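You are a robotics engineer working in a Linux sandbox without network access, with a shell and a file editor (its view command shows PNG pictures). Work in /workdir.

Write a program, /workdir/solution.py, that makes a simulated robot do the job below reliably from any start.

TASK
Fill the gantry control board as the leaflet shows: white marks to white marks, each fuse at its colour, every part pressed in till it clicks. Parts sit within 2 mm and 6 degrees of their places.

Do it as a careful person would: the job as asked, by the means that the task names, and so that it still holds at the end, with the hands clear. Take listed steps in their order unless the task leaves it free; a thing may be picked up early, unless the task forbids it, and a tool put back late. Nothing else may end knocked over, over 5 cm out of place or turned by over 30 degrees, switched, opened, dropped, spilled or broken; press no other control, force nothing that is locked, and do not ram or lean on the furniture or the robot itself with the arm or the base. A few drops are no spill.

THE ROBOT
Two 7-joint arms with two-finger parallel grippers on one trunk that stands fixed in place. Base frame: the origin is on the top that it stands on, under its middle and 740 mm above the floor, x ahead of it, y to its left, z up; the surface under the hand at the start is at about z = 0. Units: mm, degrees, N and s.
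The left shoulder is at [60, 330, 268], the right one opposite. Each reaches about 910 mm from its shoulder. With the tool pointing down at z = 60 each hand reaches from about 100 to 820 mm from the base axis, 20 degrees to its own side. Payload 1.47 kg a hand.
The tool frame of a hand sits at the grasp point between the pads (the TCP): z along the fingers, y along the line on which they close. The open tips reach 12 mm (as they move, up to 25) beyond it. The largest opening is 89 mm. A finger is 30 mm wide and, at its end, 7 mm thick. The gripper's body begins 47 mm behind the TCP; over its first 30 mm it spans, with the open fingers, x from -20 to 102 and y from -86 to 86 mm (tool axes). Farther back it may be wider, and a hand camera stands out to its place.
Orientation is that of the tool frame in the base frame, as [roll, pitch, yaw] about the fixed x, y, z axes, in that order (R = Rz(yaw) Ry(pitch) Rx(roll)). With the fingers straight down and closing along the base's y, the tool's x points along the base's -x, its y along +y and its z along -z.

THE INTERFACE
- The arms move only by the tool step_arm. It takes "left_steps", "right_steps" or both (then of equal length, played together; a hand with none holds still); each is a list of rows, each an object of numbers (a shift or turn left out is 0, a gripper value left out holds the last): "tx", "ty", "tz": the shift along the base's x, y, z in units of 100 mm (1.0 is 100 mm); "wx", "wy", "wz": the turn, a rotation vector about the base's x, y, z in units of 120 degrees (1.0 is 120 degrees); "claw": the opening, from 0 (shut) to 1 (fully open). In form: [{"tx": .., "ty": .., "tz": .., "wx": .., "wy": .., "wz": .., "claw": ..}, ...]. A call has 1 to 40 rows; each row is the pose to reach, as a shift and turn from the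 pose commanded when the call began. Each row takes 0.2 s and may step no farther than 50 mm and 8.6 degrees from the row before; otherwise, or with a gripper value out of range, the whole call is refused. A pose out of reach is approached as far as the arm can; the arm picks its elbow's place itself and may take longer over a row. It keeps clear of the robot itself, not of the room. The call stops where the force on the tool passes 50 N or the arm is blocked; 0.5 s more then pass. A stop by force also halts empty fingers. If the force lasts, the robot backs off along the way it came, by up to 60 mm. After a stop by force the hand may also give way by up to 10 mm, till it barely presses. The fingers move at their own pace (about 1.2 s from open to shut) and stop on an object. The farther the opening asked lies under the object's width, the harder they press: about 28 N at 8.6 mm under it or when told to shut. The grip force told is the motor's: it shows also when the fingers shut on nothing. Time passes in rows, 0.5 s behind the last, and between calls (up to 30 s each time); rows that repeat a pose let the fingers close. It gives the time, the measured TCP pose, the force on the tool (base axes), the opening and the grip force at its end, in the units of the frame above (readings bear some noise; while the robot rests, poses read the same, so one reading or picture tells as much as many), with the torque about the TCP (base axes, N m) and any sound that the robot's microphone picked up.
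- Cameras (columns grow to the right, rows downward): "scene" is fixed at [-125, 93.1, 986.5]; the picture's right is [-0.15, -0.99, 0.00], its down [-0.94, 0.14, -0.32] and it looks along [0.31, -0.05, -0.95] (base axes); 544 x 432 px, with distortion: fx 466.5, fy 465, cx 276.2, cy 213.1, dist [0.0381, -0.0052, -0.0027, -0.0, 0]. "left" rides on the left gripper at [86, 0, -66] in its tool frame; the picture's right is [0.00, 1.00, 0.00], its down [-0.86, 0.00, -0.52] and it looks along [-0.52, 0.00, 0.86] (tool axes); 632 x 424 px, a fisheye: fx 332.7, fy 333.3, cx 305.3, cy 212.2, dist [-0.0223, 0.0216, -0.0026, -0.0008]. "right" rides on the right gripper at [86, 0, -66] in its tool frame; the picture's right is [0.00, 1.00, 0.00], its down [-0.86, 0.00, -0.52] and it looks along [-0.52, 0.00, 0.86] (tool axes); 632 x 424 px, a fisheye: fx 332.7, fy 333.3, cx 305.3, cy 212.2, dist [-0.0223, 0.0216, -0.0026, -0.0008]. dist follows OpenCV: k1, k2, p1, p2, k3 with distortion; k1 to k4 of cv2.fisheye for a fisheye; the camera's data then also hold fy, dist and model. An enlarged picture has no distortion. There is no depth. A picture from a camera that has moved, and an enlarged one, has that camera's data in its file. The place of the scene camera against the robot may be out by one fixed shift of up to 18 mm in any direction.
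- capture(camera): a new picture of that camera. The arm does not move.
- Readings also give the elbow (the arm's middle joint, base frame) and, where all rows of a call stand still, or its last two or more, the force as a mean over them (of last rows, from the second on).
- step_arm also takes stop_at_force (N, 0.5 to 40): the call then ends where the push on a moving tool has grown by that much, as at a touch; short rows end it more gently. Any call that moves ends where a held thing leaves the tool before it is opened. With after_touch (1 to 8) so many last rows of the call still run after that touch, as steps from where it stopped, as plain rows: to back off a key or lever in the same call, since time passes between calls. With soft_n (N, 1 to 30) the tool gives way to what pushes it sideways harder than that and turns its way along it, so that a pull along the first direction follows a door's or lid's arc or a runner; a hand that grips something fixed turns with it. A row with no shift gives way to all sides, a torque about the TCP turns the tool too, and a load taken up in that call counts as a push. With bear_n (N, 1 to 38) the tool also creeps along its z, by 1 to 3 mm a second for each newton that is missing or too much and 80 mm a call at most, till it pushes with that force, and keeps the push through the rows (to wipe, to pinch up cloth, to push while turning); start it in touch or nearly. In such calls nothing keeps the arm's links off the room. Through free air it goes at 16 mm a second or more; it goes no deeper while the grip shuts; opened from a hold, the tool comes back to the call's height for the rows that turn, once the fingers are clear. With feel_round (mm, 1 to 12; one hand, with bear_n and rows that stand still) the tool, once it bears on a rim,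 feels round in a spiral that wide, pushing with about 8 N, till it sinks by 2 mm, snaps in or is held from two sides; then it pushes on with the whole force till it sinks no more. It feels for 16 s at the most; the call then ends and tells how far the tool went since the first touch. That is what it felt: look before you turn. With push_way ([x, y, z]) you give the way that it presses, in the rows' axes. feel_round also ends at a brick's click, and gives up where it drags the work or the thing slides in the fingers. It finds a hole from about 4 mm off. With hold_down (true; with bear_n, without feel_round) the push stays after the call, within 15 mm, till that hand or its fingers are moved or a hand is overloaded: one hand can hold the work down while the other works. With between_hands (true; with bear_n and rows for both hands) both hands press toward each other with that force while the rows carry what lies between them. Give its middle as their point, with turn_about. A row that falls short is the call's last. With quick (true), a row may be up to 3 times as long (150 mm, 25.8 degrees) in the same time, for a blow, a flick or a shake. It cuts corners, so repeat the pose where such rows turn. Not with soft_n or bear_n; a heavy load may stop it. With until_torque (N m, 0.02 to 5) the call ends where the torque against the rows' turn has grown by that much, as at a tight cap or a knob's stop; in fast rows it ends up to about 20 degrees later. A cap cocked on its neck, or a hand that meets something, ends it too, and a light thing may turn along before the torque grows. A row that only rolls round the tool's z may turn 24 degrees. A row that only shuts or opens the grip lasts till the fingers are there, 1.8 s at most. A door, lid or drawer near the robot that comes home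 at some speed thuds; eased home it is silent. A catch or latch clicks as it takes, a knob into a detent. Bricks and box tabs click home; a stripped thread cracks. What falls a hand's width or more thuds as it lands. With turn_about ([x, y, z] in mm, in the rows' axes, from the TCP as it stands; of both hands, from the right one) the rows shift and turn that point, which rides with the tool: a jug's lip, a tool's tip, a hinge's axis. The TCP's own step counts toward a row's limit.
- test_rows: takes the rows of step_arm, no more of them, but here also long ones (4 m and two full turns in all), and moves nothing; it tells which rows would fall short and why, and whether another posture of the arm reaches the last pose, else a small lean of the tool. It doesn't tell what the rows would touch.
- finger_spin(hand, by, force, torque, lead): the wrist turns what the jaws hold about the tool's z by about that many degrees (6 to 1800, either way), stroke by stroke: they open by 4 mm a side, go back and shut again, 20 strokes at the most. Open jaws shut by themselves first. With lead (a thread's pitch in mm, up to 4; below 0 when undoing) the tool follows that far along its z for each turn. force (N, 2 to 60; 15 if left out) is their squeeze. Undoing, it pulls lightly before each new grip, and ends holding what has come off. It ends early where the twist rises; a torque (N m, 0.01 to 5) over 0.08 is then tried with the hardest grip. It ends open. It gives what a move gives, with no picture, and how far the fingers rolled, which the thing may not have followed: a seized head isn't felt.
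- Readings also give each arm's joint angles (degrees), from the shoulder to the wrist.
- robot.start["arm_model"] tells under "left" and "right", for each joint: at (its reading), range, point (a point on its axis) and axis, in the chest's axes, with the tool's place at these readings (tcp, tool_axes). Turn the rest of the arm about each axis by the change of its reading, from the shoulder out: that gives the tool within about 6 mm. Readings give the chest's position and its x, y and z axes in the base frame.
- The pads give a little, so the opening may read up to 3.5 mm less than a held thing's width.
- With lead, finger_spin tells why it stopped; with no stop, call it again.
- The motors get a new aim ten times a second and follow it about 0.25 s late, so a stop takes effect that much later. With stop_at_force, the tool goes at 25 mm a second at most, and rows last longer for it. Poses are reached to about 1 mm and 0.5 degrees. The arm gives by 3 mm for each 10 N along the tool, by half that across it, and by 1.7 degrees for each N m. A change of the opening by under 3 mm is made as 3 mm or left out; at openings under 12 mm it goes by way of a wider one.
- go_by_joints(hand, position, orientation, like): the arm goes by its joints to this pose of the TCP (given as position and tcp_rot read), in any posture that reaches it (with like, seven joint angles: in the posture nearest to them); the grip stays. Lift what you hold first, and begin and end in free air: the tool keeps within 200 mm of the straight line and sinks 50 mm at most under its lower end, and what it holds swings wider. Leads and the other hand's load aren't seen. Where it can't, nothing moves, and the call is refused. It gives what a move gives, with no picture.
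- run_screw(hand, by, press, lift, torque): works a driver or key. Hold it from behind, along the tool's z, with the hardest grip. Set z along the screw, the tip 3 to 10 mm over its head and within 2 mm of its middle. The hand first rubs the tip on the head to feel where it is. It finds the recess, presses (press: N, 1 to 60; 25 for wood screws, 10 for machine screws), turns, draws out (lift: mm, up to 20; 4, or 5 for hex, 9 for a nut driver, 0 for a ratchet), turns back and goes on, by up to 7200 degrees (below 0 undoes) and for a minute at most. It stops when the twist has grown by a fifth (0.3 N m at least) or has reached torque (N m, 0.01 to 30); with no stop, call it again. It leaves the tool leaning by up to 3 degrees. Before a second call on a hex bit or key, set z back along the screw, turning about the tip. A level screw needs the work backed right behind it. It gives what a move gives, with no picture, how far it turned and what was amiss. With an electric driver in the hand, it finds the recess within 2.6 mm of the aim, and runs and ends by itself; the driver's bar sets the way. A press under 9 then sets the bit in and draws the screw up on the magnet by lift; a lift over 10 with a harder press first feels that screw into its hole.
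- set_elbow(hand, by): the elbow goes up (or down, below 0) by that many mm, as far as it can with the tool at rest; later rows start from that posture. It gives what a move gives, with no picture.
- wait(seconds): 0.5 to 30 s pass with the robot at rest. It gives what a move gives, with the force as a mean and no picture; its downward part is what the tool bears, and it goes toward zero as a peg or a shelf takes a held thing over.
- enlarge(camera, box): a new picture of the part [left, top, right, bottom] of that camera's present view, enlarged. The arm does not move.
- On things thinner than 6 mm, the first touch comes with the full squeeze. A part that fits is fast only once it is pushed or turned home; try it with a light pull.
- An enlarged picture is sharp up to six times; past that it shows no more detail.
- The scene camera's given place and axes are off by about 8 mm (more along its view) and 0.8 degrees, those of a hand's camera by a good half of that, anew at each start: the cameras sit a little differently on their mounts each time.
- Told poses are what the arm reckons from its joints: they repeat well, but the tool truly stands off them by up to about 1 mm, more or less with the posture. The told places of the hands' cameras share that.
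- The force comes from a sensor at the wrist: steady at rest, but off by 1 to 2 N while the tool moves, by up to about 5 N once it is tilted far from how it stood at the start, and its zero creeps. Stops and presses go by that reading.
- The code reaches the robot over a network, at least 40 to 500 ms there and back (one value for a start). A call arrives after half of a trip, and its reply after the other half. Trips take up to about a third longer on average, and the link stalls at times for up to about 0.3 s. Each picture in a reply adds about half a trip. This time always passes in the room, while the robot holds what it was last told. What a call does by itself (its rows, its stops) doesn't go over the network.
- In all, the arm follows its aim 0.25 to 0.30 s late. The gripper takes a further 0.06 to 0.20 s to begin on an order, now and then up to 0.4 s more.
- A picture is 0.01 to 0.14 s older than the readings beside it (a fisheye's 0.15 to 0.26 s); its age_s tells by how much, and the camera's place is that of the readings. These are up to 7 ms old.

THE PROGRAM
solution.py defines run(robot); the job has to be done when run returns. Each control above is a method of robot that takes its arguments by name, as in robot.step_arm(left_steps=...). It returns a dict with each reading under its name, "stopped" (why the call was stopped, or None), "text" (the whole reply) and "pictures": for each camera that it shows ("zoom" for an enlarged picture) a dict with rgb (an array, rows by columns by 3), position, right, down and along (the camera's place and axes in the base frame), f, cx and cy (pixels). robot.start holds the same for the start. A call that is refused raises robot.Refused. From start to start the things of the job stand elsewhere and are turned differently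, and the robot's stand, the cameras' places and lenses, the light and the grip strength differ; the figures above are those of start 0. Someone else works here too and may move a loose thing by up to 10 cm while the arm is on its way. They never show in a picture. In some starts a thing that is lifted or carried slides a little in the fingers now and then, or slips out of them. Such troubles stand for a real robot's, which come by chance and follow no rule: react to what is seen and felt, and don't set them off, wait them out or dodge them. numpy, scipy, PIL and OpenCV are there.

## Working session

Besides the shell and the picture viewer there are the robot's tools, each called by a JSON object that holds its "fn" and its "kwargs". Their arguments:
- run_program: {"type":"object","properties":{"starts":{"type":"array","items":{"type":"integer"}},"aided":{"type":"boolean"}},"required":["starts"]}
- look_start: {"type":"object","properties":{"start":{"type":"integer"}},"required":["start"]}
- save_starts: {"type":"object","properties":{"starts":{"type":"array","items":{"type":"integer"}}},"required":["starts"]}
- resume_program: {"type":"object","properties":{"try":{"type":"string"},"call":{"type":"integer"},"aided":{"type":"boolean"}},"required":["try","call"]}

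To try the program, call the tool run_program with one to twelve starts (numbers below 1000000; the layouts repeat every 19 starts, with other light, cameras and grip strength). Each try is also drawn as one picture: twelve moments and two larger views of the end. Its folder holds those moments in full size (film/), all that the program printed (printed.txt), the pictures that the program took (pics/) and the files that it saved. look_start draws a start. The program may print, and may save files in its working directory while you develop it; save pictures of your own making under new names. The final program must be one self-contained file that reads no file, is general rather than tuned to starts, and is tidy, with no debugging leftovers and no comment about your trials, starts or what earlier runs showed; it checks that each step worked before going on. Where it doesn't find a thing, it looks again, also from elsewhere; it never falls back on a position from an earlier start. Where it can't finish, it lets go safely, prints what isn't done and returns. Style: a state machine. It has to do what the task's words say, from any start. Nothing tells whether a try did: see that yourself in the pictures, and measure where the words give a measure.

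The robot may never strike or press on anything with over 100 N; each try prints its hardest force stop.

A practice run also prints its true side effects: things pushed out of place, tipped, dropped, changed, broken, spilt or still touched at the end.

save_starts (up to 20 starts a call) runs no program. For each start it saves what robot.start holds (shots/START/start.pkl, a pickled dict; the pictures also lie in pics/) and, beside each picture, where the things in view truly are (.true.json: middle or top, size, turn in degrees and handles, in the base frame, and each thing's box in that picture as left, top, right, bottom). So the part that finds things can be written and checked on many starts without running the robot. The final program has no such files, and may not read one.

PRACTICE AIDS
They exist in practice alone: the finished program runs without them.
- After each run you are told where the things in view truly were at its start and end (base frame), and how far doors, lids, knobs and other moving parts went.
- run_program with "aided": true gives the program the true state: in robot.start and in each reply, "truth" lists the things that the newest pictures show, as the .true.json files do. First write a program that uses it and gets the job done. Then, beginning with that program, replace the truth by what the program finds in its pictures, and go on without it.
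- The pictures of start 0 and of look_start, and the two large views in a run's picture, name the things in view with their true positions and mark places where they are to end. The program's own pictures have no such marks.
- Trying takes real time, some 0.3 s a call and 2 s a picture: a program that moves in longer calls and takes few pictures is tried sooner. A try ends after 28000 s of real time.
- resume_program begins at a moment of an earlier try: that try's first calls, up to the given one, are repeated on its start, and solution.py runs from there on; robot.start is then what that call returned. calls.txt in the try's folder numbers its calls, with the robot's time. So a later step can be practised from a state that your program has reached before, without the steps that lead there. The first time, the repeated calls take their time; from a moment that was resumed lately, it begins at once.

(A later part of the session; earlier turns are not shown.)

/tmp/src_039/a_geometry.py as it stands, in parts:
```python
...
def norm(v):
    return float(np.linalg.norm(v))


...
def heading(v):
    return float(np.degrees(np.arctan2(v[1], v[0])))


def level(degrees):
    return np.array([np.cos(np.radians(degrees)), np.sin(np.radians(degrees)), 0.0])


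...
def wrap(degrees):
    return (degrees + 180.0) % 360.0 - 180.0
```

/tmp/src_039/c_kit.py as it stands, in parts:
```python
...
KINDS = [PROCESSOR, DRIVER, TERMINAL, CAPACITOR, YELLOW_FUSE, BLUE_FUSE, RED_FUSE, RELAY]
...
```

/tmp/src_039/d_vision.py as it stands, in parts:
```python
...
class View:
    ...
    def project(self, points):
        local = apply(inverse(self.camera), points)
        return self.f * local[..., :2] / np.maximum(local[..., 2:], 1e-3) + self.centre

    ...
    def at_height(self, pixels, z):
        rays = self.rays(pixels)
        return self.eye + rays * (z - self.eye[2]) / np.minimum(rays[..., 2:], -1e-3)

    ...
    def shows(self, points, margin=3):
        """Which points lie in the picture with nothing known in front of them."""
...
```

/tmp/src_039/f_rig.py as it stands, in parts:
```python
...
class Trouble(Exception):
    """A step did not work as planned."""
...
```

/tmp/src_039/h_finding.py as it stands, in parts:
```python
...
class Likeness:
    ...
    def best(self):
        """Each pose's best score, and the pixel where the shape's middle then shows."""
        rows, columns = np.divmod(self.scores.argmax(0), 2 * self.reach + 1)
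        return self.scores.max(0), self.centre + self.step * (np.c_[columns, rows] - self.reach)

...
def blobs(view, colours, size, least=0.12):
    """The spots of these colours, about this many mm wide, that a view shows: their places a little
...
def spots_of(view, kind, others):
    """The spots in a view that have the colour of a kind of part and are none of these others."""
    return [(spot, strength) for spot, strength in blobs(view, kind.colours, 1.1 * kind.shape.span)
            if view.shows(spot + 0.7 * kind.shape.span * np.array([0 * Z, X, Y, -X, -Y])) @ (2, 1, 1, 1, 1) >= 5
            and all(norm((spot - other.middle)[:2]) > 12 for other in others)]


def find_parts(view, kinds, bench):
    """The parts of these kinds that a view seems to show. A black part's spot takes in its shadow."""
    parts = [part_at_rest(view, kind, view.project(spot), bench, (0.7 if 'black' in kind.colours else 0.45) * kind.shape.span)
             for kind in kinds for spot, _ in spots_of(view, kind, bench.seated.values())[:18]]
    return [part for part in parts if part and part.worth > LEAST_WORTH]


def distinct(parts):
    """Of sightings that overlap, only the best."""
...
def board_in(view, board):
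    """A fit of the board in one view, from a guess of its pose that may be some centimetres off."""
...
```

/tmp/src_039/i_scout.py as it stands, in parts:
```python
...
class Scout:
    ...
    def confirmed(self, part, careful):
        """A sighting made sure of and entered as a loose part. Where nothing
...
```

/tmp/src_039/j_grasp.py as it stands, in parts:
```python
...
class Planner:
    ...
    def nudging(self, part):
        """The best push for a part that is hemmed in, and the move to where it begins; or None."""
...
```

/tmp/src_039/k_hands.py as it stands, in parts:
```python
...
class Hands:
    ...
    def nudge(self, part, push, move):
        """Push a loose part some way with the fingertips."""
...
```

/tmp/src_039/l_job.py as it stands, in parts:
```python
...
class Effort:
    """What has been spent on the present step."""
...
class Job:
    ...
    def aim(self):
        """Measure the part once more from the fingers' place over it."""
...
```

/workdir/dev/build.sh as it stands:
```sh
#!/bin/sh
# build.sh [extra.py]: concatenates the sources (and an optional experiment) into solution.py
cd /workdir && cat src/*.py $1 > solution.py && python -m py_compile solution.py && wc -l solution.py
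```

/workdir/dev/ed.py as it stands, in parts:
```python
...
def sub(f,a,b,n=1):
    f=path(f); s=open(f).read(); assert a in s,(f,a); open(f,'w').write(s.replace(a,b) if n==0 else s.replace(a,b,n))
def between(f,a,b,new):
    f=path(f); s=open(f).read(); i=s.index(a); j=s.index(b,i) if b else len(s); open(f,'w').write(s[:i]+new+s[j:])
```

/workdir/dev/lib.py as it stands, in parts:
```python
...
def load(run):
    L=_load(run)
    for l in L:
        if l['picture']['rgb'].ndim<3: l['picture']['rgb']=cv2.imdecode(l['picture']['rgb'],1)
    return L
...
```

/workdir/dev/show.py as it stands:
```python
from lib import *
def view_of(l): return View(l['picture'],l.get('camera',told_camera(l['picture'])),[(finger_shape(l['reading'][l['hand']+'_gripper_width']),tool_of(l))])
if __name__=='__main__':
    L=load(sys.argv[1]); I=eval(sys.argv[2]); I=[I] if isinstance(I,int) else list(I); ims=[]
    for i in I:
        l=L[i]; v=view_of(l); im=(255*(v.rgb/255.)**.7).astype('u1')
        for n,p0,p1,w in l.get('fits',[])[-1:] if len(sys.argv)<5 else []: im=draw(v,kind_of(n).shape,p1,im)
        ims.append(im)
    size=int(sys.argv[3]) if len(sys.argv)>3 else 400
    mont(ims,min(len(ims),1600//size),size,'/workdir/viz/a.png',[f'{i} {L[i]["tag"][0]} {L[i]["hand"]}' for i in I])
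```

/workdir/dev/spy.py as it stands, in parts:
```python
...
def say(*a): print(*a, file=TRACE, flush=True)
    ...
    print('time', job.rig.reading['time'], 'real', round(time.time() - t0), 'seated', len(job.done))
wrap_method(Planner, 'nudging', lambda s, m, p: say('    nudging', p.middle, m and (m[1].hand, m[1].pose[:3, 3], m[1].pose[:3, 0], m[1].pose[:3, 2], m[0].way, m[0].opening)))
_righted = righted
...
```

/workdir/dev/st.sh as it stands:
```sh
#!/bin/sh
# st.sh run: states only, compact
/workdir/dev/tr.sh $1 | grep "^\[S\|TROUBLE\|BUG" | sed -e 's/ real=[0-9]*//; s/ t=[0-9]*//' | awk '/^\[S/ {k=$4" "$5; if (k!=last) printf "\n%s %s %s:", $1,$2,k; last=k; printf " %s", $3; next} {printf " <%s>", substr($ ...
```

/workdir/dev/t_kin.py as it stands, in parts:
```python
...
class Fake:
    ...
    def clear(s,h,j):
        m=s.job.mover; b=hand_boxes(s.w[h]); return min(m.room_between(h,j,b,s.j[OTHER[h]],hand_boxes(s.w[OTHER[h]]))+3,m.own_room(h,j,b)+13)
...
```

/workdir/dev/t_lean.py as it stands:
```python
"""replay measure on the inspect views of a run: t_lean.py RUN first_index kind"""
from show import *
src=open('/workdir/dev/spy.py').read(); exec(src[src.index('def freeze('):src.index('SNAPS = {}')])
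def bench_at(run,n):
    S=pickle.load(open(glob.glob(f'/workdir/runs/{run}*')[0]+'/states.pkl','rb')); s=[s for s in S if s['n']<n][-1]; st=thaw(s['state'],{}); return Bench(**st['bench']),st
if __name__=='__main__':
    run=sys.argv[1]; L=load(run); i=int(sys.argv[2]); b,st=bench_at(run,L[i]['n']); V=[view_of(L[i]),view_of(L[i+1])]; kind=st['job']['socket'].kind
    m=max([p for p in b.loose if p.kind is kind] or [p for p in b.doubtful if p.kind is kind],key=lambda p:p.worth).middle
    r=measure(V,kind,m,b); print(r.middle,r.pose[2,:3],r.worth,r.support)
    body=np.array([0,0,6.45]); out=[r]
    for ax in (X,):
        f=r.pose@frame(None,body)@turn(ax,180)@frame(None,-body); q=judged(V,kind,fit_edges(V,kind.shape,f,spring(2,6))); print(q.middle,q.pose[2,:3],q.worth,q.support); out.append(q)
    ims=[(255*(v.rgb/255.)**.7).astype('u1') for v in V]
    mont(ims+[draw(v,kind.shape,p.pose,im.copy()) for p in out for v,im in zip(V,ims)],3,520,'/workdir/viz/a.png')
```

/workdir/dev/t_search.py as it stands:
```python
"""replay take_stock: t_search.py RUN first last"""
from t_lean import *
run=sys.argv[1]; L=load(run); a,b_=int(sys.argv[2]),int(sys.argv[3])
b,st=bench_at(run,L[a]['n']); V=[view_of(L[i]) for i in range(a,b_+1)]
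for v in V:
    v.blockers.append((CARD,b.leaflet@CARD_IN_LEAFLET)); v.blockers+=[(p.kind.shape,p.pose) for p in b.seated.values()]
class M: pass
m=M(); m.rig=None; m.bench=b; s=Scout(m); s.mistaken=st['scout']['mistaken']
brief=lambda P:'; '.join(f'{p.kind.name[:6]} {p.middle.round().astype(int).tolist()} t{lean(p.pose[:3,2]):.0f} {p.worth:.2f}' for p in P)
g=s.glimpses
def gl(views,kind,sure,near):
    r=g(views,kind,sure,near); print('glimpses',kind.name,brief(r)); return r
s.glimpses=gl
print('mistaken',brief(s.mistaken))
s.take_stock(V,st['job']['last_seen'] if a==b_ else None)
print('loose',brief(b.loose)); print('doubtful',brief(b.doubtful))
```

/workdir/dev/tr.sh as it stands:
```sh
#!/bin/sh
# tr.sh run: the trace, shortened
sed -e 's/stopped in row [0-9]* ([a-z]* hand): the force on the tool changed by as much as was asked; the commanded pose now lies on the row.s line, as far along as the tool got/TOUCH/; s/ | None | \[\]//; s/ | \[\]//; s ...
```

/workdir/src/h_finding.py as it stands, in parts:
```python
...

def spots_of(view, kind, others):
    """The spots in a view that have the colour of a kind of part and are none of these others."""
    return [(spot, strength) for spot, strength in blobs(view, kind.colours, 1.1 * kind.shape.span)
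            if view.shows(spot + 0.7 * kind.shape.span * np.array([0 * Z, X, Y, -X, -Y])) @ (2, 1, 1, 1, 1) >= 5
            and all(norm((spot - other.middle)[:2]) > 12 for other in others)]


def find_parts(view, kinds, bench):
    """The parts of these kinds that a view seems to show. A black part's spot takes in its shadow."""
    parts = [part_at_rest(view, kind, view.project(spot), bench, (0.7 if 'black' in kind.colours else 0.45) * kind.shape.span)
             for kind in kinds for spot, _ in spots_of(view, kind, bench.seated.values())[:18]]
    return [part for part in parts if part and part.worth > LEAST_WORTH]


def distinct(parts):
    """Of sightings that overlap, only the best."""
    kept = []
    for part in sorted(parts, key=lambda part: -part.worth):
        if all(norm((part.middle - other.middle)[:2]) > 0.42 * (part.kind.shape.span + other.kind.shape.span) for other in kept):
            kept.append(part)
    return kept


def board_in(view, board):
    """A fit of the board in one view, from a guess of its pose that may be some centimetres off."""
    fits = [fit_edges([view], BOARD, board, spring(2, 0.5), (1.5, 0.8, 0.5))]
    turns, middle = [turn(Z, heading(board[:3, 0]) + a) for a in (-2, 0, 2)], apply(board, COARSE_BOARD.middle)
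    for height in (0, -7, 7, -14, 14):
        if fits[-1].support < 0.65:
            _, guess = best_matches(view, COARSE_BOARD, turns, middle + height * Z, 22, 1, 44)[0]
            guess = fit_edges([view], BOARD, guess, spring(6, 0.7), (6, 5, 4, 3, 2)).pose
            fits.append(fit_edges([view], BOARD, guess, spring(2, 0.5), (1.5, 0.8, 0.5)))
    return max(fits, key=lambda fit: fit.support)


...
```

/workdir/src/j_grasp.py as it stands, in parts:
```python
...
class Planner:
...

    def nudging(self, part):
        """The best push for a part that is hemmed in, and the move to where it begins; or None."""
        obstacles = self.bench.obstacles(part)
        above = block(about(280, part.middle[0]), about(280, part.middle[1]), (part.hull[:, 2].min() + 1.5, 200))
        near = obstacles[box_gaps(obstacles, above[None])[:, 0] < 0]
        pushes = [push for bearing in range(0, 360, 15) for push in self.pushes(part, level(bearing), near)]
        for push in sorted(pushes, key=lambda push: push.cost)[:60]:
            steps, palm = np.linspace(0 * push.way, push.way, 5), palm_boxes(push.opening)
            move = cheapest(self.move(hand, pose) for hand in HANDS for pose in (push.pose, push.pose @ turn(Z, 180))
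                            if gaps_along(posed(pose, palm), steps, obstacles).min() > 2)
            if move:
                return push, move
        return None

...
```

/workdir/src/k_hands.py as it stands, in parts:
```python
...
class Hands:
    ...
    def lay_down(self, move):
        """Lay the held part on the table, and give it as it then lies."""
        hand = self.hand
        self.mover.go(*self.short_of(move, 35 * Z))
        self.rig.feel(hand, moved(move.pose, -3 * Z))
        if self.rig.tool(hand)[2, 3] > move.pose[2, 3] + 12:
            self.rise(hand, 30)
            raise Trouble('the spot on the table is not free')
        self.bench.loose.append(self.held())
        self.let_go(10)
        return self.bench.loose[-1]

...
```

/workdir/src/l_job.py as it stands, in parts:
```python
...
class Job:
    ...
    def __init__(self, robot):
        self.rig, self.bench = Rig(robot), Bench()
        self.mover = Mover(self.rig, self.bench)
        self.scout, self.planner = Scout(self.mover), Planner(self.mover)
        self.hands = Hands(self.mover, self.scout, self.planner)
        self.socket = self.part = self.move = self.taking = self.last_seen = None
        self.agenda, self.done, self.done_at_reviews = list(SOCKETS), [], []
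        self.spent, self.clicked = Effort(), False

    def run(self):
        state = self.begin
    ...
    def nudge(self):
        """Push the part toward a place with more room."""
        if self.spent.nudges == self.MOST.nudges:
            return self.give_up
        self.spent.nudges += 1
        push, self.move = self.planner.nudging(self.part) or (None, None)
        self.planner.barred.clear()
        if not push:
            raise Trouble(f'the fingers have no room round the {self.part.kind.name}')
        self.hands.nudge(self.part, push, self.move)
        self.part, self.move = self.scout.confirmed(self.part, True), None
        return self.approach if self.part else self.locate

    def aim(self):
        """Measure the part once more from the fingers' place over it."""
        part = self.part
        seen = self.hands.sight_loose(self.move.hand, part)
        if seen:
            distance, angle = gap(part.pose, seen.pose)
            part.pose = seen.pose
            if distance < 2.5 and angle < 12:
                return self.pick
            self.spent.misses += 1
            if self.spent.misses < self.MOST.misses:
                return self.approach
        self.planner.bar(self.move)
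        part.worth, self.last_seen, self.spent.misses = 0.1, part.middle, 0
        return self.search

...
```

```bash
cd /workdir; cat dev/ed.py; dev/st.sh 039_start1102 | cut -c1-1500; dev/tr.sh 039_start1102 | grep -v "{} pos" | grep -n "nudging\|saf': 6\|inspect\|plan " | sed -n '8,60p' | cut -c1-220
```

```text
import glob
def path(f): return '/workdir/'+f if '/' in f else glob.glob(f'/workdir/src/{f}*.py')[0]
def sub(f,a,b,n=1):
    f=path(f); s=open(f).read(); assert a in s,(f,a); open(f,'w').write(s.replace(a,b) if n==0 else s.replace(a,b,n))
def between(f,a,b,new):
    f=path(f); s=open(f).read(); i=s.index(a); j=s.index(b,i) if b else len(s); open(f,'w').write(s[:i]+new+s[j:])

[S0 c0] None : begin survey choose
[S3 c73] PROCESSOR : locate approach aim pick route insert <injected drop> recover search locate approach aim pick route pass_over route insert release verify choose
[S22 c149] DRIVER X: locate approach aim pick route insert release verify choose
[S31 c178] DRIVER Y: locate approach aim pick route insert <injected drop> recover search locate approach aim pick route insert release verify choose
[S48 c245] DRIVER Z: locate approach aim pick route pass_over route insert <injected drop> recover search locate approach aim pick route pass_over route insert <the left hand was stopped (left hand): t> recover search locate approach aim pick route pass_over <the left hand was stopped (left hand): t> recover search locate approach aim pick route pass_over <the right hand was stopped (right hand):> recover search locate approach aim pick route insert release verify choose
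[S93 c446] MOTOR X: locate approach aim pick <the right fingers shut to 0 mm and not o> recover locate approach aim pick route insert <injected drop> recover search locate approach aim pick route pass_over route insert release verify choose
[S117 c561] MOTOR Y: locate approach aim pick route insert release verify choose
[S126 c600] MOTOR Z: locate approach make_room nudge approach make_room nudge approach make_room nudge approach make_room nudge approach make_room nudge approach make_room nudge approach make_room nudge approach make_room nudge give_up choose
[S153 c731] 2200 uF: locate approach aim pick route pass_over route insert release verify choose
[S164 c786] 20 A: locate approach aim pick route pass_over route insert <injected drop> recover search locate approach make_room nudge approach aim pick route pass_over route insert release verify choose
[S188 c910] 15 A: locate approach aim pick route pass_over route insert release verify choose
[S199 c972] 10 A: locate approach aim pick route pass_over route insert <injected drop> recover search locate approach aim pick <the right fingers shut to 14 mm and not > recover locate approach aim pick route lay_down locate approach aim pick route pass_over route insert release verify choose
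[S231 c1133] RELAY A: locate approach aim pick route insert <injected drop> recover search locate approach aim pick route insert release verify choose
[S248 c1194] RELAY B: locate approach make_room nudge approach make_room nudge approach make_room nudge approach make_room nudge approach make_room nudge approach make_room nudge approach make_room nudge approach make_room nudge give_up choose
[S275 c1329] None : review choose
[S277 c1352] MOTOR Z: locate approach make_room nudge approach make_room nudge approach make_room nudge approach aim pick route lay_down locate approach aim pick <the right hand was stopped in row 6 (rig> recover search locate approach aim pick route pass_over route insert release verify choose
[S309 c1515] RELAY B: locate approach aim pick route pass_over route insert <injected drop> recover search locate approach aim pick route pass_over route insert release verify choose
[S330 c1623] None : review finish
101: inspect [297.51 -109.55 7.19] (([296.81, -109.42, 11.19]), ([-0.97, -0. , -0.23]), 0.67)
103: plan [296.81 -109.42 10.87] ('right', 7.6, 'hold1 w20.2 +13 z[0.97 0. 0.23] x[0.23 0. -0.97] tip[-2.49 0. -10.92] A16')
123: inspect [159.66 67.98 8.72] (([159.51, 67.53, 9.66]), ([-0. , 0.95, -0.3]), 0.52)
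125: plan [159.51 67.53 9.31] ('right', 10.2, 'hold0 w23 +6 z[0. -1. 0.1] x[0. 0.1 1.] tip[0. 1.05 -4.13] A33')
144: inspect [261.87 11.97 20.88] (([264.7 , 11.48, 21.83]), ([0. , 0.95, -0.3]), 0.43)
146: plan [264.7 11.48 21.25] ('left', 6.1, 'hold0 w23 +13 z[0. -0.95 0.3] x[0. -0.3 -0.95] tip[0. -3.43 -9.5] A32')
160: inspect [273.57 -158.35 9.35] (([273.99, -157.53, 9.45]), ([0. , 0.95, -0.3]), 0.47)
162: plan [273.99 -157.53 9.28] ('right', 12.7, 'hold0 w23 +13 z[0. -0.95 0.3] x[0. -0.3 -0.95] tip[0. 8.13 5.75] A13')
176: inspect [212.37 -136.48 11.4] (([213.06, -136.69, 12.15]), ([-0., -0., 1.]), 0.68)
178: plan [213.06 -136.69 11.43] ('left', 0.6, 'hold0 w13.8 +13 z[0. 0. -1.] x[0. -1. -0.] tip[1.5 0. 6.8] A117')
196: inspect [398.56 -85.62 6.52] (([399.18, -85.57, 6.56]), ([1. , -0. , 0.01]), 0.67)
198: plan [399.18 -85.57 6.55] ('right', 11.1, 'hold1 w22 +6 z[-0.98 0. -0.22] x[0.22 0. -0.98] tip[6.67 0. -8.45] A14')
206: inspect [574.47 -215.72 11.96] (([574.64, -215.65, 11.99]), ([0.01, 0. , 1.]), 0.67)
208: plan [574.64 -215.65 12.] ('right', 1.7, 'hold0 w13 +13 z[0. -0.21 -0.98] x[0. 0.98 -0.21] tip[0. -0.18 7.16] A196')
222: inspect [445.15 -17.39 6.51] (([444.76, -18.04, 6.73]), ([1., 0., 0.]), 0.67)
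224: plan [444.76 -18.04 6.54] ('right', 5.0, 'hold1 w22 +13 z[-1. 0. -0.] x[0. 0. -1.] tip[-4.41 0. -9.52] A56')
248: inspect [248.41 -136.17 11.92] (([248.81, -136.52, 12.49]), ([0.01, -0. , 1.]), 0.73)
250: plan [248.81 -136.52 12.] ('right', 0.4, 'hold0 w13 +13 z[0. 0. -1.] x[0. 1. 0.] tip[0. 0.01 5.03] A235')
268: inspect [283.84 53.26 18.93] (([283.51, 52.9 , 19.14]), ([-1., 0., -0.]), 0.51)
270: plan [283.51 52.9 18.52] None
273: nudging [283.51 52.9 18.52] ('left', ([252.01, 48.9 , 44.9]), ([1., 0., 0.]), ([0., 0., -1.]), ([100.2, 0. , 0.]), 0.0)
275: #617 left {'saf': 6.0} pos [261.1, 49.0, 46.5] F [-1.4, 0.3, 3.3] w 0.0 g 18.3 | TOUCH
276: inspect [291. 53.1 18.52] (([287.02, 53.75, 19.07]), ([-1., -0., -0.]), 0.51)
278: plan [287.02 53.75 18.55] None
281: nudging [287.02 53.75 18.55] ('left', ([256.27, 95.62, 41.45]), ([1., 0., 0.]), ([0. , 0.31, -0.95]), ([100.2, 0. , 0.]), 89.0)
283: #635 left {'saf': 6.0} pos [260.2, 94.8, 41.1] F [-1.3, -1.4, -0.2] w 88.8 g 0.1 | TOUCH
284: inspect [289.55 53.02 18.55] (([287.09, 53.77, 19.24]), ([-1., -0., 0.]), 0.45)
286: plan [287.09 53.77 18.52] None
289: nudging [287.09 53.77 18.52] ('left', ([256.34, 95.64, 41.45]), ([1., 0., 0.]), ([0. , 0.31, -0.95]), ([100.2, 0. , 0.]), 89.0)
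291: #652 left {'saf': 6.0} pos [259.6, 95.1, 41.8] F [-1.0, -1.2, -0.1] w 88.8 g 0.1 | TOUCH
292: inspect [289.15 53.32 18.52] (([286.48, 53.98, 19.12]), ([-1., -0., 0.]), 0.49)
294: plan [286.48 53.98 18.51] None
297: nudging [286.48 53.98 18.51] ('left', ([255.73, 95.86, 41.45]), ([1., 0., 0.]), ([0. , 0.31, -0.95]), ([100.2, 0. , 0.]), 89.0)
299: #669 left {'saf': 6.0} pos [259.5, 95.0, 41.6] F [-2.2, -1.2, 0.1] w 88.8 g 0.1 | TOUCH
300: inspect [288.75 53.12 18.51] (([287.07, 53.97, 18.93]), ([-1., -0., 0.]), 0.46)
302: plan [287.07 53.97 18.53] None
305: nudging [287.07 53.97 18.53] ('left', ([256.32, 95.84, 41.45]), ([1., 0., 0.]), ([0. , 0.31, -0.95]), ([100.2, 0. , 0.]), 89.0)
307: #686 left {'saf': 6.0} pos [259.0, 95.9, 41.4] F [-1.0, -0.9, 0.6] w 88.8 g 0.0 | TOUCH
308: inspect [288.55 54.12 18.53] (([286.99, 53.85, 19.29]), ([-1., -0., 0.]), 0.46)
310: plan [286.99 53.85 18.51] None
313: nudging [286.99 53.85 18.51] ('left', ([256.24, 95.73, 41.45]), ([1., 0., 0.]), ([0. , 0.31, -0.95]), ([100.2, 0. , 0.]), 89.0)
315: #703 left {'saf': 6.0} pos [259.6, 95.1, 40.8] F [-1.5, -1.5, -0.2] w 88.8 g 0.0 | TOUCH
316: inspect [288.85 53.22 18.51] (([287.16, 53.61, 19.6]), ([-1., -0., -0.]), 0.45)
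318: plan [287.16 53.61 18.52] None
321: nudging [287.16 53.61 18.52] ('left', ([256.41, 95.49, 41.45]), ([1., 0., 0.]), ([0. , 0.31, -0.95]), ([100.2, 0. , 0.]), 89.0)
323: #720 left {'saf': 6.0} pos [259.9, 94.8, 41.0] F [-1.9, -1.7, 0.2] w 88.8 g 0.0 | TOUCH
324: inspect [289.25 53.22 18.52] (([286.79, 53.89, 19.15]), ([-1., -0., 0.]), 0.46)
326: plan [286.79 53.89 18.53] None
332: inspect [409.15 -118.71 8.96] (([409.37, -118.54, 8.9]), ([1. , -0.01, -0.]), 0.59)
334: plan [409.37 -118.54 9.03] ('left', 5.0, 'hold1 w18 +13 z[-1. 0.01 0.] x[0. -0. 1.] tip[-7.04 0.08 -1.99] A78')
358: inspect [466.06 -212.1 2.62] (([466.29, -211.74, 2.78]), ([-0., 1., -0.]), 0.7)
360: plan [466.29 -211.74 2.73] ('right', 6.6, 'hold0 w19 +13 z[0. -1. 0.] x[0. -0. -1.] tip[0. -2.2 -11.] A18')
380: inspect [275.99 119.32 15.05] (([275.79, 119.24, 15.62]), ([-0., 1., -0.]), 0.54)
```

```bash
cd /workdir/dev; python - <<'E'
from t_lean import *
L=load('039_start1102')
print([(i,l['n']) for i,l in enumerate(L) if 600<l['n']<650 or 1352<l['n']<1420])
E
../dev/tr.sh 039_start1102 | grep -v "{} pos" | sed -n '/^\[S277 /,/^\[S298 /p' | cut -c1-220
```

```text
[(115, 605), (116, 608), (117, 611), (118, 623), (119, 626), (120, 629), (121, 640), (122, 643), (123, 646), (253, 1355), (254, 1358), (255, 1361), (256, 1372), (257, 1375), (258, 1378), (259, 1390), (260, 1393), (261, 1396), (262, 1408), (263, 1411), (264, 1414)]
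[S277 c1352 t=2738 real=2858] locate MOTOR Z
 inspect [286.84 53.48 18.53] (([287.08, 53.74, 19.16]), ([-1., -0., 0.]), 0.48)
[S278 c1361 t=2753 real=2873] approach MOTOR Z
 plan [287.08 53.74 18.53] None
[S279 c1361 t=2753 real=2874] make_room MOTOR Z
[S280 c1361 t=2753 real=2874] nudge MOTOR Z
 nudging [287.08 53.74 18.53] ('left', ([256.33, 49.74, 44.94]), ([1., 0., 0.]), ([0., 0., -1.]), ([100.2, 0. , 0.]), 0.0)
 #1365 left {'saf': 4.0} pos [255.9, 49.4, 45.3] F [-0.2, -0.7, 0.6] w 0.0 g 22.2
 #1366 left {'saf': 6.0} pos [260.8, 49.1, 46.5] F [-1.6, 0.1, 3.6] w 0.0 g 21.6 | TOUCH
 inspect [289.45 52.9 18.53] (([286.87, 53.42, 18.88]), ([-1., -0., -0.]), 0.46)
[S281 c1378 t=2793 real=2913] approach MOTOR Z
 plan [286.87 53.42 18.52] None
[S282 c1378 t=2793 real=2914] make_room MOTOR Z
[S283 c1378 t=2793 real=2914] nudge MOTOR Z
 nudging [286.87 53.42 18.52] ('left', ([256.12, 49.42, 44.92]), ([1., 0., 0.]), ([0., 0., -1.]), ([100.2, 0. , 0.]), 0.0)
 #1383 left {'saf': 4.0} pos [256.2, 49.0, 44.8] F [-0.7, -0.7, 0.4] w 0.0 g 21.7
 #1384 left {'saf': 6.0} pos [260.8, 48.5, 46.2] F [-2.1, 0.0, 3.7] w 0.0 g 22.1 | TOUCH
 inspect [290.15 52.3 18.52] (([287.02, 53.38, 19.24]), ([-1. , 0. , 0.01]), 0.46)
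[S284 c1396 t=2833 real=2948] approach MOTOR Z
 plan [287.02 53.38 18.52] None
[S285 c1396 t=2833 real=2949] make_room MOTOR Z
[S286 c1396 t=2833 real=2949] nudge MOTOR Z
 nudging [287.02 53.38 18.52] ('left', ([256.27, 49.38, 44.97]), ([1., 0., 0.]), ([0., 0., -1.]), ([100.2, 0. , 0.]), 0.0)
 #1401 left {'saf': 4.0} pos [256.6, 50.0, 44.4] F [-0.7, -0.2, 0.8] w 0.0 g 19.9
 #1402 left {'saf': 6.0} pos [258.7, 50.2, 44.9] F [-0.7, -0.9, 0.4] w 0.0 g 19.4 | TOUCH
 inspect [288.25 55. 18.52] (([286.48, 53.69, 19.14]), ([-1. , 0. , -0.01]), 0.49)
[S287 c1414 t=2872 real=2982] approach MOTOR Z
 plan [286.48 53.69 18.58] ('right', 20.5, 'hold1 w22 +6 z[0.67 0. -0.74] x[-0.74 0. -0.67] tip[-12.94 0. 4.38] A13')
[S288 c1418 t=2888 real=2991] aim MOTOR Z
 followed#265 terminal block worth 0.60 sup 0.85 moved [0.29 -0.61 0.06] turned [-0.05 -0.26 0.05]
[S289 c1420 t=2889 real=2993] pick MOTOR Z
 #1423 right {'saf': 4.0} pos [297.2, 37.2, 48.0] F [-0.3, -0.2, 0.4] w 28.1 g 0.2
[S290 c1426 t=2899 real=2999] route MOTOR Z
 held#266 terminal block worth 0.50 sup 0.86 moved [0.02 0.08 -0.05] turned [0.1 -0.28 -0.08]
[S291 c1428 t=2901 real=3002] lay_down MOTOR Z
 #1431 right {'saf': 4.0} pos [444.5, -236.9, 45.1] F [0.0, -0.8, 1.1] w 22.1 g 26.8 | TOUCH
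[S292 c1434 t=2913 real=3010] locate MOTOR Z
 inspect [452.38 -241.46 10.94] (([458.25, -245.26, 6.79]), ([-1., 0., -0.]), 0.61)
[S293 c1444 t=2930 real=3027] approach MOTOR Z
 plan [458.25 -245.26 6.52] ('right', 4.8, 'hold1 w22 +13 z[1. 0. 0.] x[0. 0. -1.] tip[4.5 0. -9.5] A56')
[S294 c1447 t=2945 real=3039] aim MOTOR Z
 followed#270 terminal block worth 0.67 sup 0.80 moved [0.47 -0.07 -0.05] turned [0.17 0.11 0.]
[S295 c1449 t=2947 real=3041] pick MOTOR Z
 #1452 right {'saf': 4.0} pos [446.8, -238.3, 26.9] F [0.3, -0.7, 0.4] w 35.2 g 0.0
 TROUBLE the right hand was stopped in row 6 (right hand): the held thing left the tool; the commanded pose is now the measured one
[S296 c1455 t=2956 real=3046] recover MOTOR Z
[S297 c1459 t=2962 real=3049] search MOTOR Z
 stock#271 termin [457, -245, 7] t90 0.58; relay [168, 74, 10] t89 0.35 || doubtful 
[S298 c1463 t=2968 real=3053] locate MOTOR Z
```

```bash
cd /workdir/dev; python show.py 039_start1102 '[115,118,119,120]' 400 nofit
```

```text
(no output)
```

View /workdir/viz/a.png

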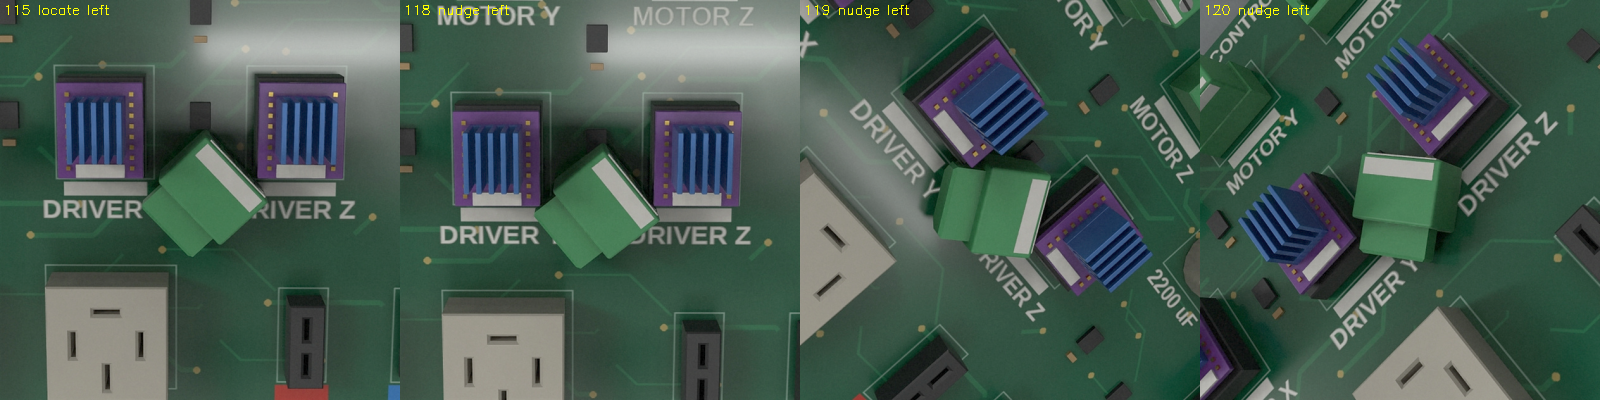

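```bash
cd /workdir/dev; ls ../runs/039_start1100; python - <<'E'
from ed import *
between('h','def spots_of(','def find_parts(','''def spots_of(view, kind, others):
    """The spots in a view that have the colour of a kind of part and are none of these
    others. A spot may lie between seated parts, but not at the edge of what is in sight."""
    def in_sight(spot):
        around = view.at_height(view.project(spot + 0.7 * kind.shape.span * np.array([X, Y, -X, -Y])), 50)
        return view.shows(spot[None])[0] and view.shows(around).sum() >= 3

    return [(spot, strength) for spot, strength in blobs(view, kind.colours, 1.1 * kind.shape.span)
            if in_sight(spot) and all(norm((spot - other.middle)[:2]) > 12 for other in others)]


''')
between('h','def distinct(','def board_in(','''def distinct(parts):
    """Of sightings that overlap, only the best. Parts of different kinds may lie partly on each other."""
    def apart(part, other):
        share = 0.42 if part.kind is other.kind else 0.25
        return norm((part.middle - other.middle)[:2]) > share * (part.kind.shape.span + other.kind.shape.span)

    kept = []
    for part in sorted(parts, key=lambda part: -part.worth):
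        if all(apart(part, other) for other in kept):
            kept.append(part)
    return kept


''')
sub('j','''    def nudging(self, part):
        """The best push for a part that is hemmed in, and the move to where it begins; or None."""''','''    def nudging(self, part, jams):
        """The best push for a part that is hemmed in, and the move to where it
        begins; or None. It keeps off the bearings toward which the part jams."""''')
sub('j','''        pushes = [push for bearing in range(0, 360, 15) for push in self.pushes(part, level(bearing), near)]
''','''        bearings = [bearing for bearing in range(0, 360, 15) if all(abs(wrap(bearing - jam)) > 35 for jam in jams)]
        pushes = [push for bearing in bearings for push in self.pushes(part, level(bearing), near)]
''')
between('l','        self.spent.nudges += 1','    def aim(','''        self.spent.nudges += 1
        before, jams, self.jams = self.part.middle, self.jams, []
        push, self.move = self.planner.nudging(self.part, jams) or (None, None)
        self.planner.barred.clear()
        if not push:
            raise Trouble(f'the fingers have no room round the {self.part.kind.name}')
        self.hands.nudge(self.part, push, self.move)
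        self.part, self.move = self.scout.confirmed(self.part, True), None
        if self.part and norm(self.part.middle - before) < 5:
            self.jams = jams + [heading(push.way)]
        return self.approach if self.part else self.locate

''')
sub('l','''        self.spent, self.clicked = Effort(), False

    def run''','''        self.spent, self.clicked, self.jams = Effort(), False, []

    def run''')
sub('l','''        self.spent, self.clicked = Effort(), False
        self.planner''','''        self.spent, self.clicked, self.jams = Effort(), False, []
        self.planner''')
sub('k',"raise Trouble('the spot on the table is not free')","raise Trouble(f'the {self.kind.name} did not come down on the table')")
sub('dev/spy.py',"lambda s, m, p: say('    nudging'","lambda s, m, p, j: say('    nudging', j")
E
cd ..; dev/build.sh; cd dev; python -c "
from lib import *
print([(k.name,round(k.shape.span,1)) for k in KINDS])"; python t_search.py 039_start1101 102 102;  python t_search.py 039_start1105 24 24
```

```text
bench.pkl
calls.txt
film
film.png
log.pkl
moves.pkl
pics
printed.txt
snaps.pkl
solution.py
start.pkl
states.pkl
trace.txt
2733 solution.py
[('processor', 28.9), ('driver', 19.1), ('terminal block', 17.5), ('capacitor', 23.3), ('yellow fuse', 14.0), ('blue fuse', 14.0), ('red fuse', 14.0), ('relay', 25.9)]
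mistaken 
glimpses capacitor capaci [342, 152, 19] t85 0.32; capaci [291, 164, 33] t112 0.06; capaci [375, 89, 34] t8 0.15; capaci [291, 215, 32] t113 0.07
loose red fu [215, 9, 3] t90 0.75; relay [339, 401, 17] t0 0.67; relay [228, 318, 17] t0 0.60; yellow [314, -110, 3] t90 0.50; capaci [342, 152, 19] t85 0.32; blue f [328, -32, 4] t49 0.31
doubtful capaci [375, 89, 34] t8 0.15; red fu [351, 146, 22] t179 0.13
mistaken 
glimpses processor proces [243, 35, 24] t63 0.18; proces [241, 35, 26] t63 0.20; proces [239, 13, 24] t150 0.00
glimpses red fuse red fu [237, -157, 21] t39 0.19; red fu [243, 52, 16] t12 0.22; red fu [240, 27, 18] t25 0.11
loose relay [369, 277, 17] t0 0.72; relay [183, 131, 17] t0 0.70; driver [124, 221, 11] t0 0.59; yellow [237, -133, 10] t90 0.58; capaci [406, -267, 9] t90 0.58; driver [441, 289, 11] t1 0.53; termin [382, -161, 12] t0 0.53; driver [182, 55, 11] t0 0.47; blue f [434, -15, 3] t90 0.46; termin [371, -113, 7] t90 0.43; termin [391, 22, 12] t0 0.37; red fu [243, 52, 16] t12 0.22
doubtful yellow [251, 26, 24] t1 0.21; proces [241, 35, 26] t63 0.20; red fu [237, -157, 21] t39 0.19
```

```bash
cd /workdir/dev; ls -la /tmp/drops.pkl; time python t_wide2.py 'range(len(D))' 2>&1 | tail -40
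```

```text
-rw-r--r-- 1 agent agent 75475464 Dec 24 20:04 /tmp/drops.pkl
Still running in the background as job /tmp/bash_jobs.1000/6eb9556becf3 (pid 13822).
```

```bash
cat /tmp/bash_jobs.1000/6eb9556becf3/stdout /tmp/bash_jobs.1000/6eb9556becf3/stderr | sed 's/np.float64//g; s/array//g; s/np.True_/T/g; s/np.False_/F/g' | cut -c1-250
```

```text
-rw-r--r-- 1 agent agent 75475464 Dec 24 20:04 /tmp/drops.pkl
9 relay far 90 [] [(False, 0.09), (False, 0.09), (True, 0.08)] [] []
12 driver far 167 [] [(False, 0.12)] [] []
13 terminal block far 198 [] [(False, 0.16)] [] []
14 terminal block far 60 [] [(True, 0.21), (False, 0.12)] [] []
17 red fuse far 46 ((0.25), 0.2) [(False, 0.12)] [('blue fuse', ([293., -19.,   3.]), 0.1)] [('blue fuse', ([419., 320.,   9.]), (0.22))]
18 relay far 33 ((0.65), 1.0) [] [('blue fuse', ([293., -19.,   3.]), 0.1)] [('blue fuse', ([196., -18.,   3.]), (0.71))]
19 relay far 3 [] [(True, 0.21), (False, 0.1)] [] []
30 driver far 27 ((0.46), 1.2) [] [('driver', ([183.,  56.,  11.]), 0.05)] [('driver', ([112.,  81.,  11.]), (0.48))]
31 terminal block far 16 ((0.3), 2.9) [] [('driver', ([183.,  56.,  11.]), 0.05)] [('driver', ([112.,  82.,  11.]), (0.5))]
32 terminal block far 28 ((0.34), 1.6) [] [('driver', ([183.,  56.,  11.]), 0.05)] [('driver', ([112.,  82.,  11.]), (0.51))]
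35 yellow fuse far 99 [] [(True, 0.31), (False, 0.18)] [] [('yellow fuse', ([190., 106.,   7.]), (0.31))]
37 red fuse far 13 ((0.42), 0.7) [] [('driver', ([183.,  56.,  11.]), 0.05)] [('driver', ([112.,  81.,  11.]), (0.45))]
38 relay far 70 ((0.5), 2.0) [(False, 0.12), (False, 0.1), (False, 0.08)] [('capacitor', ([423., 105.,   9.]), 0.28), ('yellow fuse', ([276., 125.,  15.]), 0.28)] [('capacitor', ([460.,  41.,   9.]), (0.49)), ('yellow fuse', ([189., 102.,   8.]), (0.
39 processor far 58 [] [(True, 0.21)] [] []
45 yellow fuse far 51 ((0.35), 2.1) [(False, 0.17)] [('capacitor', ([439., -81.,   9.]), 0.1)] [('capacitor', ([428., -19.,   9.]), (0.42))]
46 blue fuse far 8 ((0.31), 2.5) [(False, 0.24), (False, 0.14)] [('capacitor', ([439., -81.,   9.]), 0.1)] [('capacitor', ([431., -23.,   9.]), (0.42))]
47 red fuse far 134 ((0.46), 2.4) [] [('capacitor', ([439., -81.,   9.]), 0.1)] [('capacitor', ([296., -88.,   9.]), (0.25))]
48 relay far 55 [] [(True, 0.17)] [('capacitor', ([439., -81.,   9.]), 0.1)] [('capacitor', ([431., -23.,   9.]), (0.42))]
50 driver far 120 ((0.35), 4.0) [] [] [('processor', ([113., -19.,   9.]), (0.53))]
51 terminal block far 110 ((0.42), 3.3) [] [] [('processor', ([113., -18.,   9.]), (0.5))]
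53 terminal block far 84 ((0.54), 3.8) [(False, 0.13)] [] [('processor', ([113., -18.,   9.]), (0.51))]
54 capacitor far 33 ((0.48), 0.6) [] [('yellow fuse', ([ 435., -154.,    3.]), (0.26))] [('yellow fuse', ([ 427., -139.,    3.]), (0.63))]
56 blue fuse far 72 ((0.33), 2.5) [(False, 0.19), (False, 0.17), (False, 0.13)] [] [('processor', ([113., -17.,   9.]), (0.45))]
59 relay far 143 ((0.34), 5.0) [] [('terminal block', ([ 210., -118.,   11.]), 0.28)] [('terminal block', ([ 192., -114.,    6.]), (0.53)), ('processor', ([113., -18.,   9.]), (0.4))]
74 terminal block far 47 [] [] [] [('terminal block', ([487.,  12.,   6.]), (0.45))]
76 capacitor far 291 [] [(False, 0.09)] [] []
81 relay far 112 ((0.55), 3.7) [(False, 0.11), (False, 0.09), (False, 0.09)] [('blue fuse', ([273., -11.,  22.]), 0.28)] [('blue fuse', ([244.,  29.,   3.]), (0.53))]
92 relay far 20 ((0.26), 5.3) [(False, 0.08)] [('capacitor', ([254.,  12.,  21.]), 0.28)] [('capacitor', ([222.,  15.,  24.]), (0.28))]
104 driver far 101 ((0.45), 1.0) [(False, 0.1)] [('processor', ([481.,  37.,  10.]), 0.05)] [('processor', ([469., 104.,   9.]), (0.56))]
107 yellow fuse far 52 ((0.41), 2.2) [] [] [('terminal block', ([460.,   2.,   7.]), (0.54))]
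108 blue fuse far 36 ((0.3), 2.7) [(False, 0.2), (False, 0.2), (False, 0.13)] [('processor', ([481.,  37.,  10.]), 0.1)] [('processor', ([468., 105.,   9.]), (0.44))]
109 red fuse far 61 ((0.45), 4.0) [] [('processor', ([481.,  37.,  10.]), 0.05)] [('processor', ([469., 103.,   9.]), (0.49)), ('terminal block', ([462.,   2.,   6.]), (0.43))]
110 120 [ 2.05  5.35 10.3 ] 10.155324161749999

real	10m33.574s
user	20m1.237s
sys	0m23.321s
```

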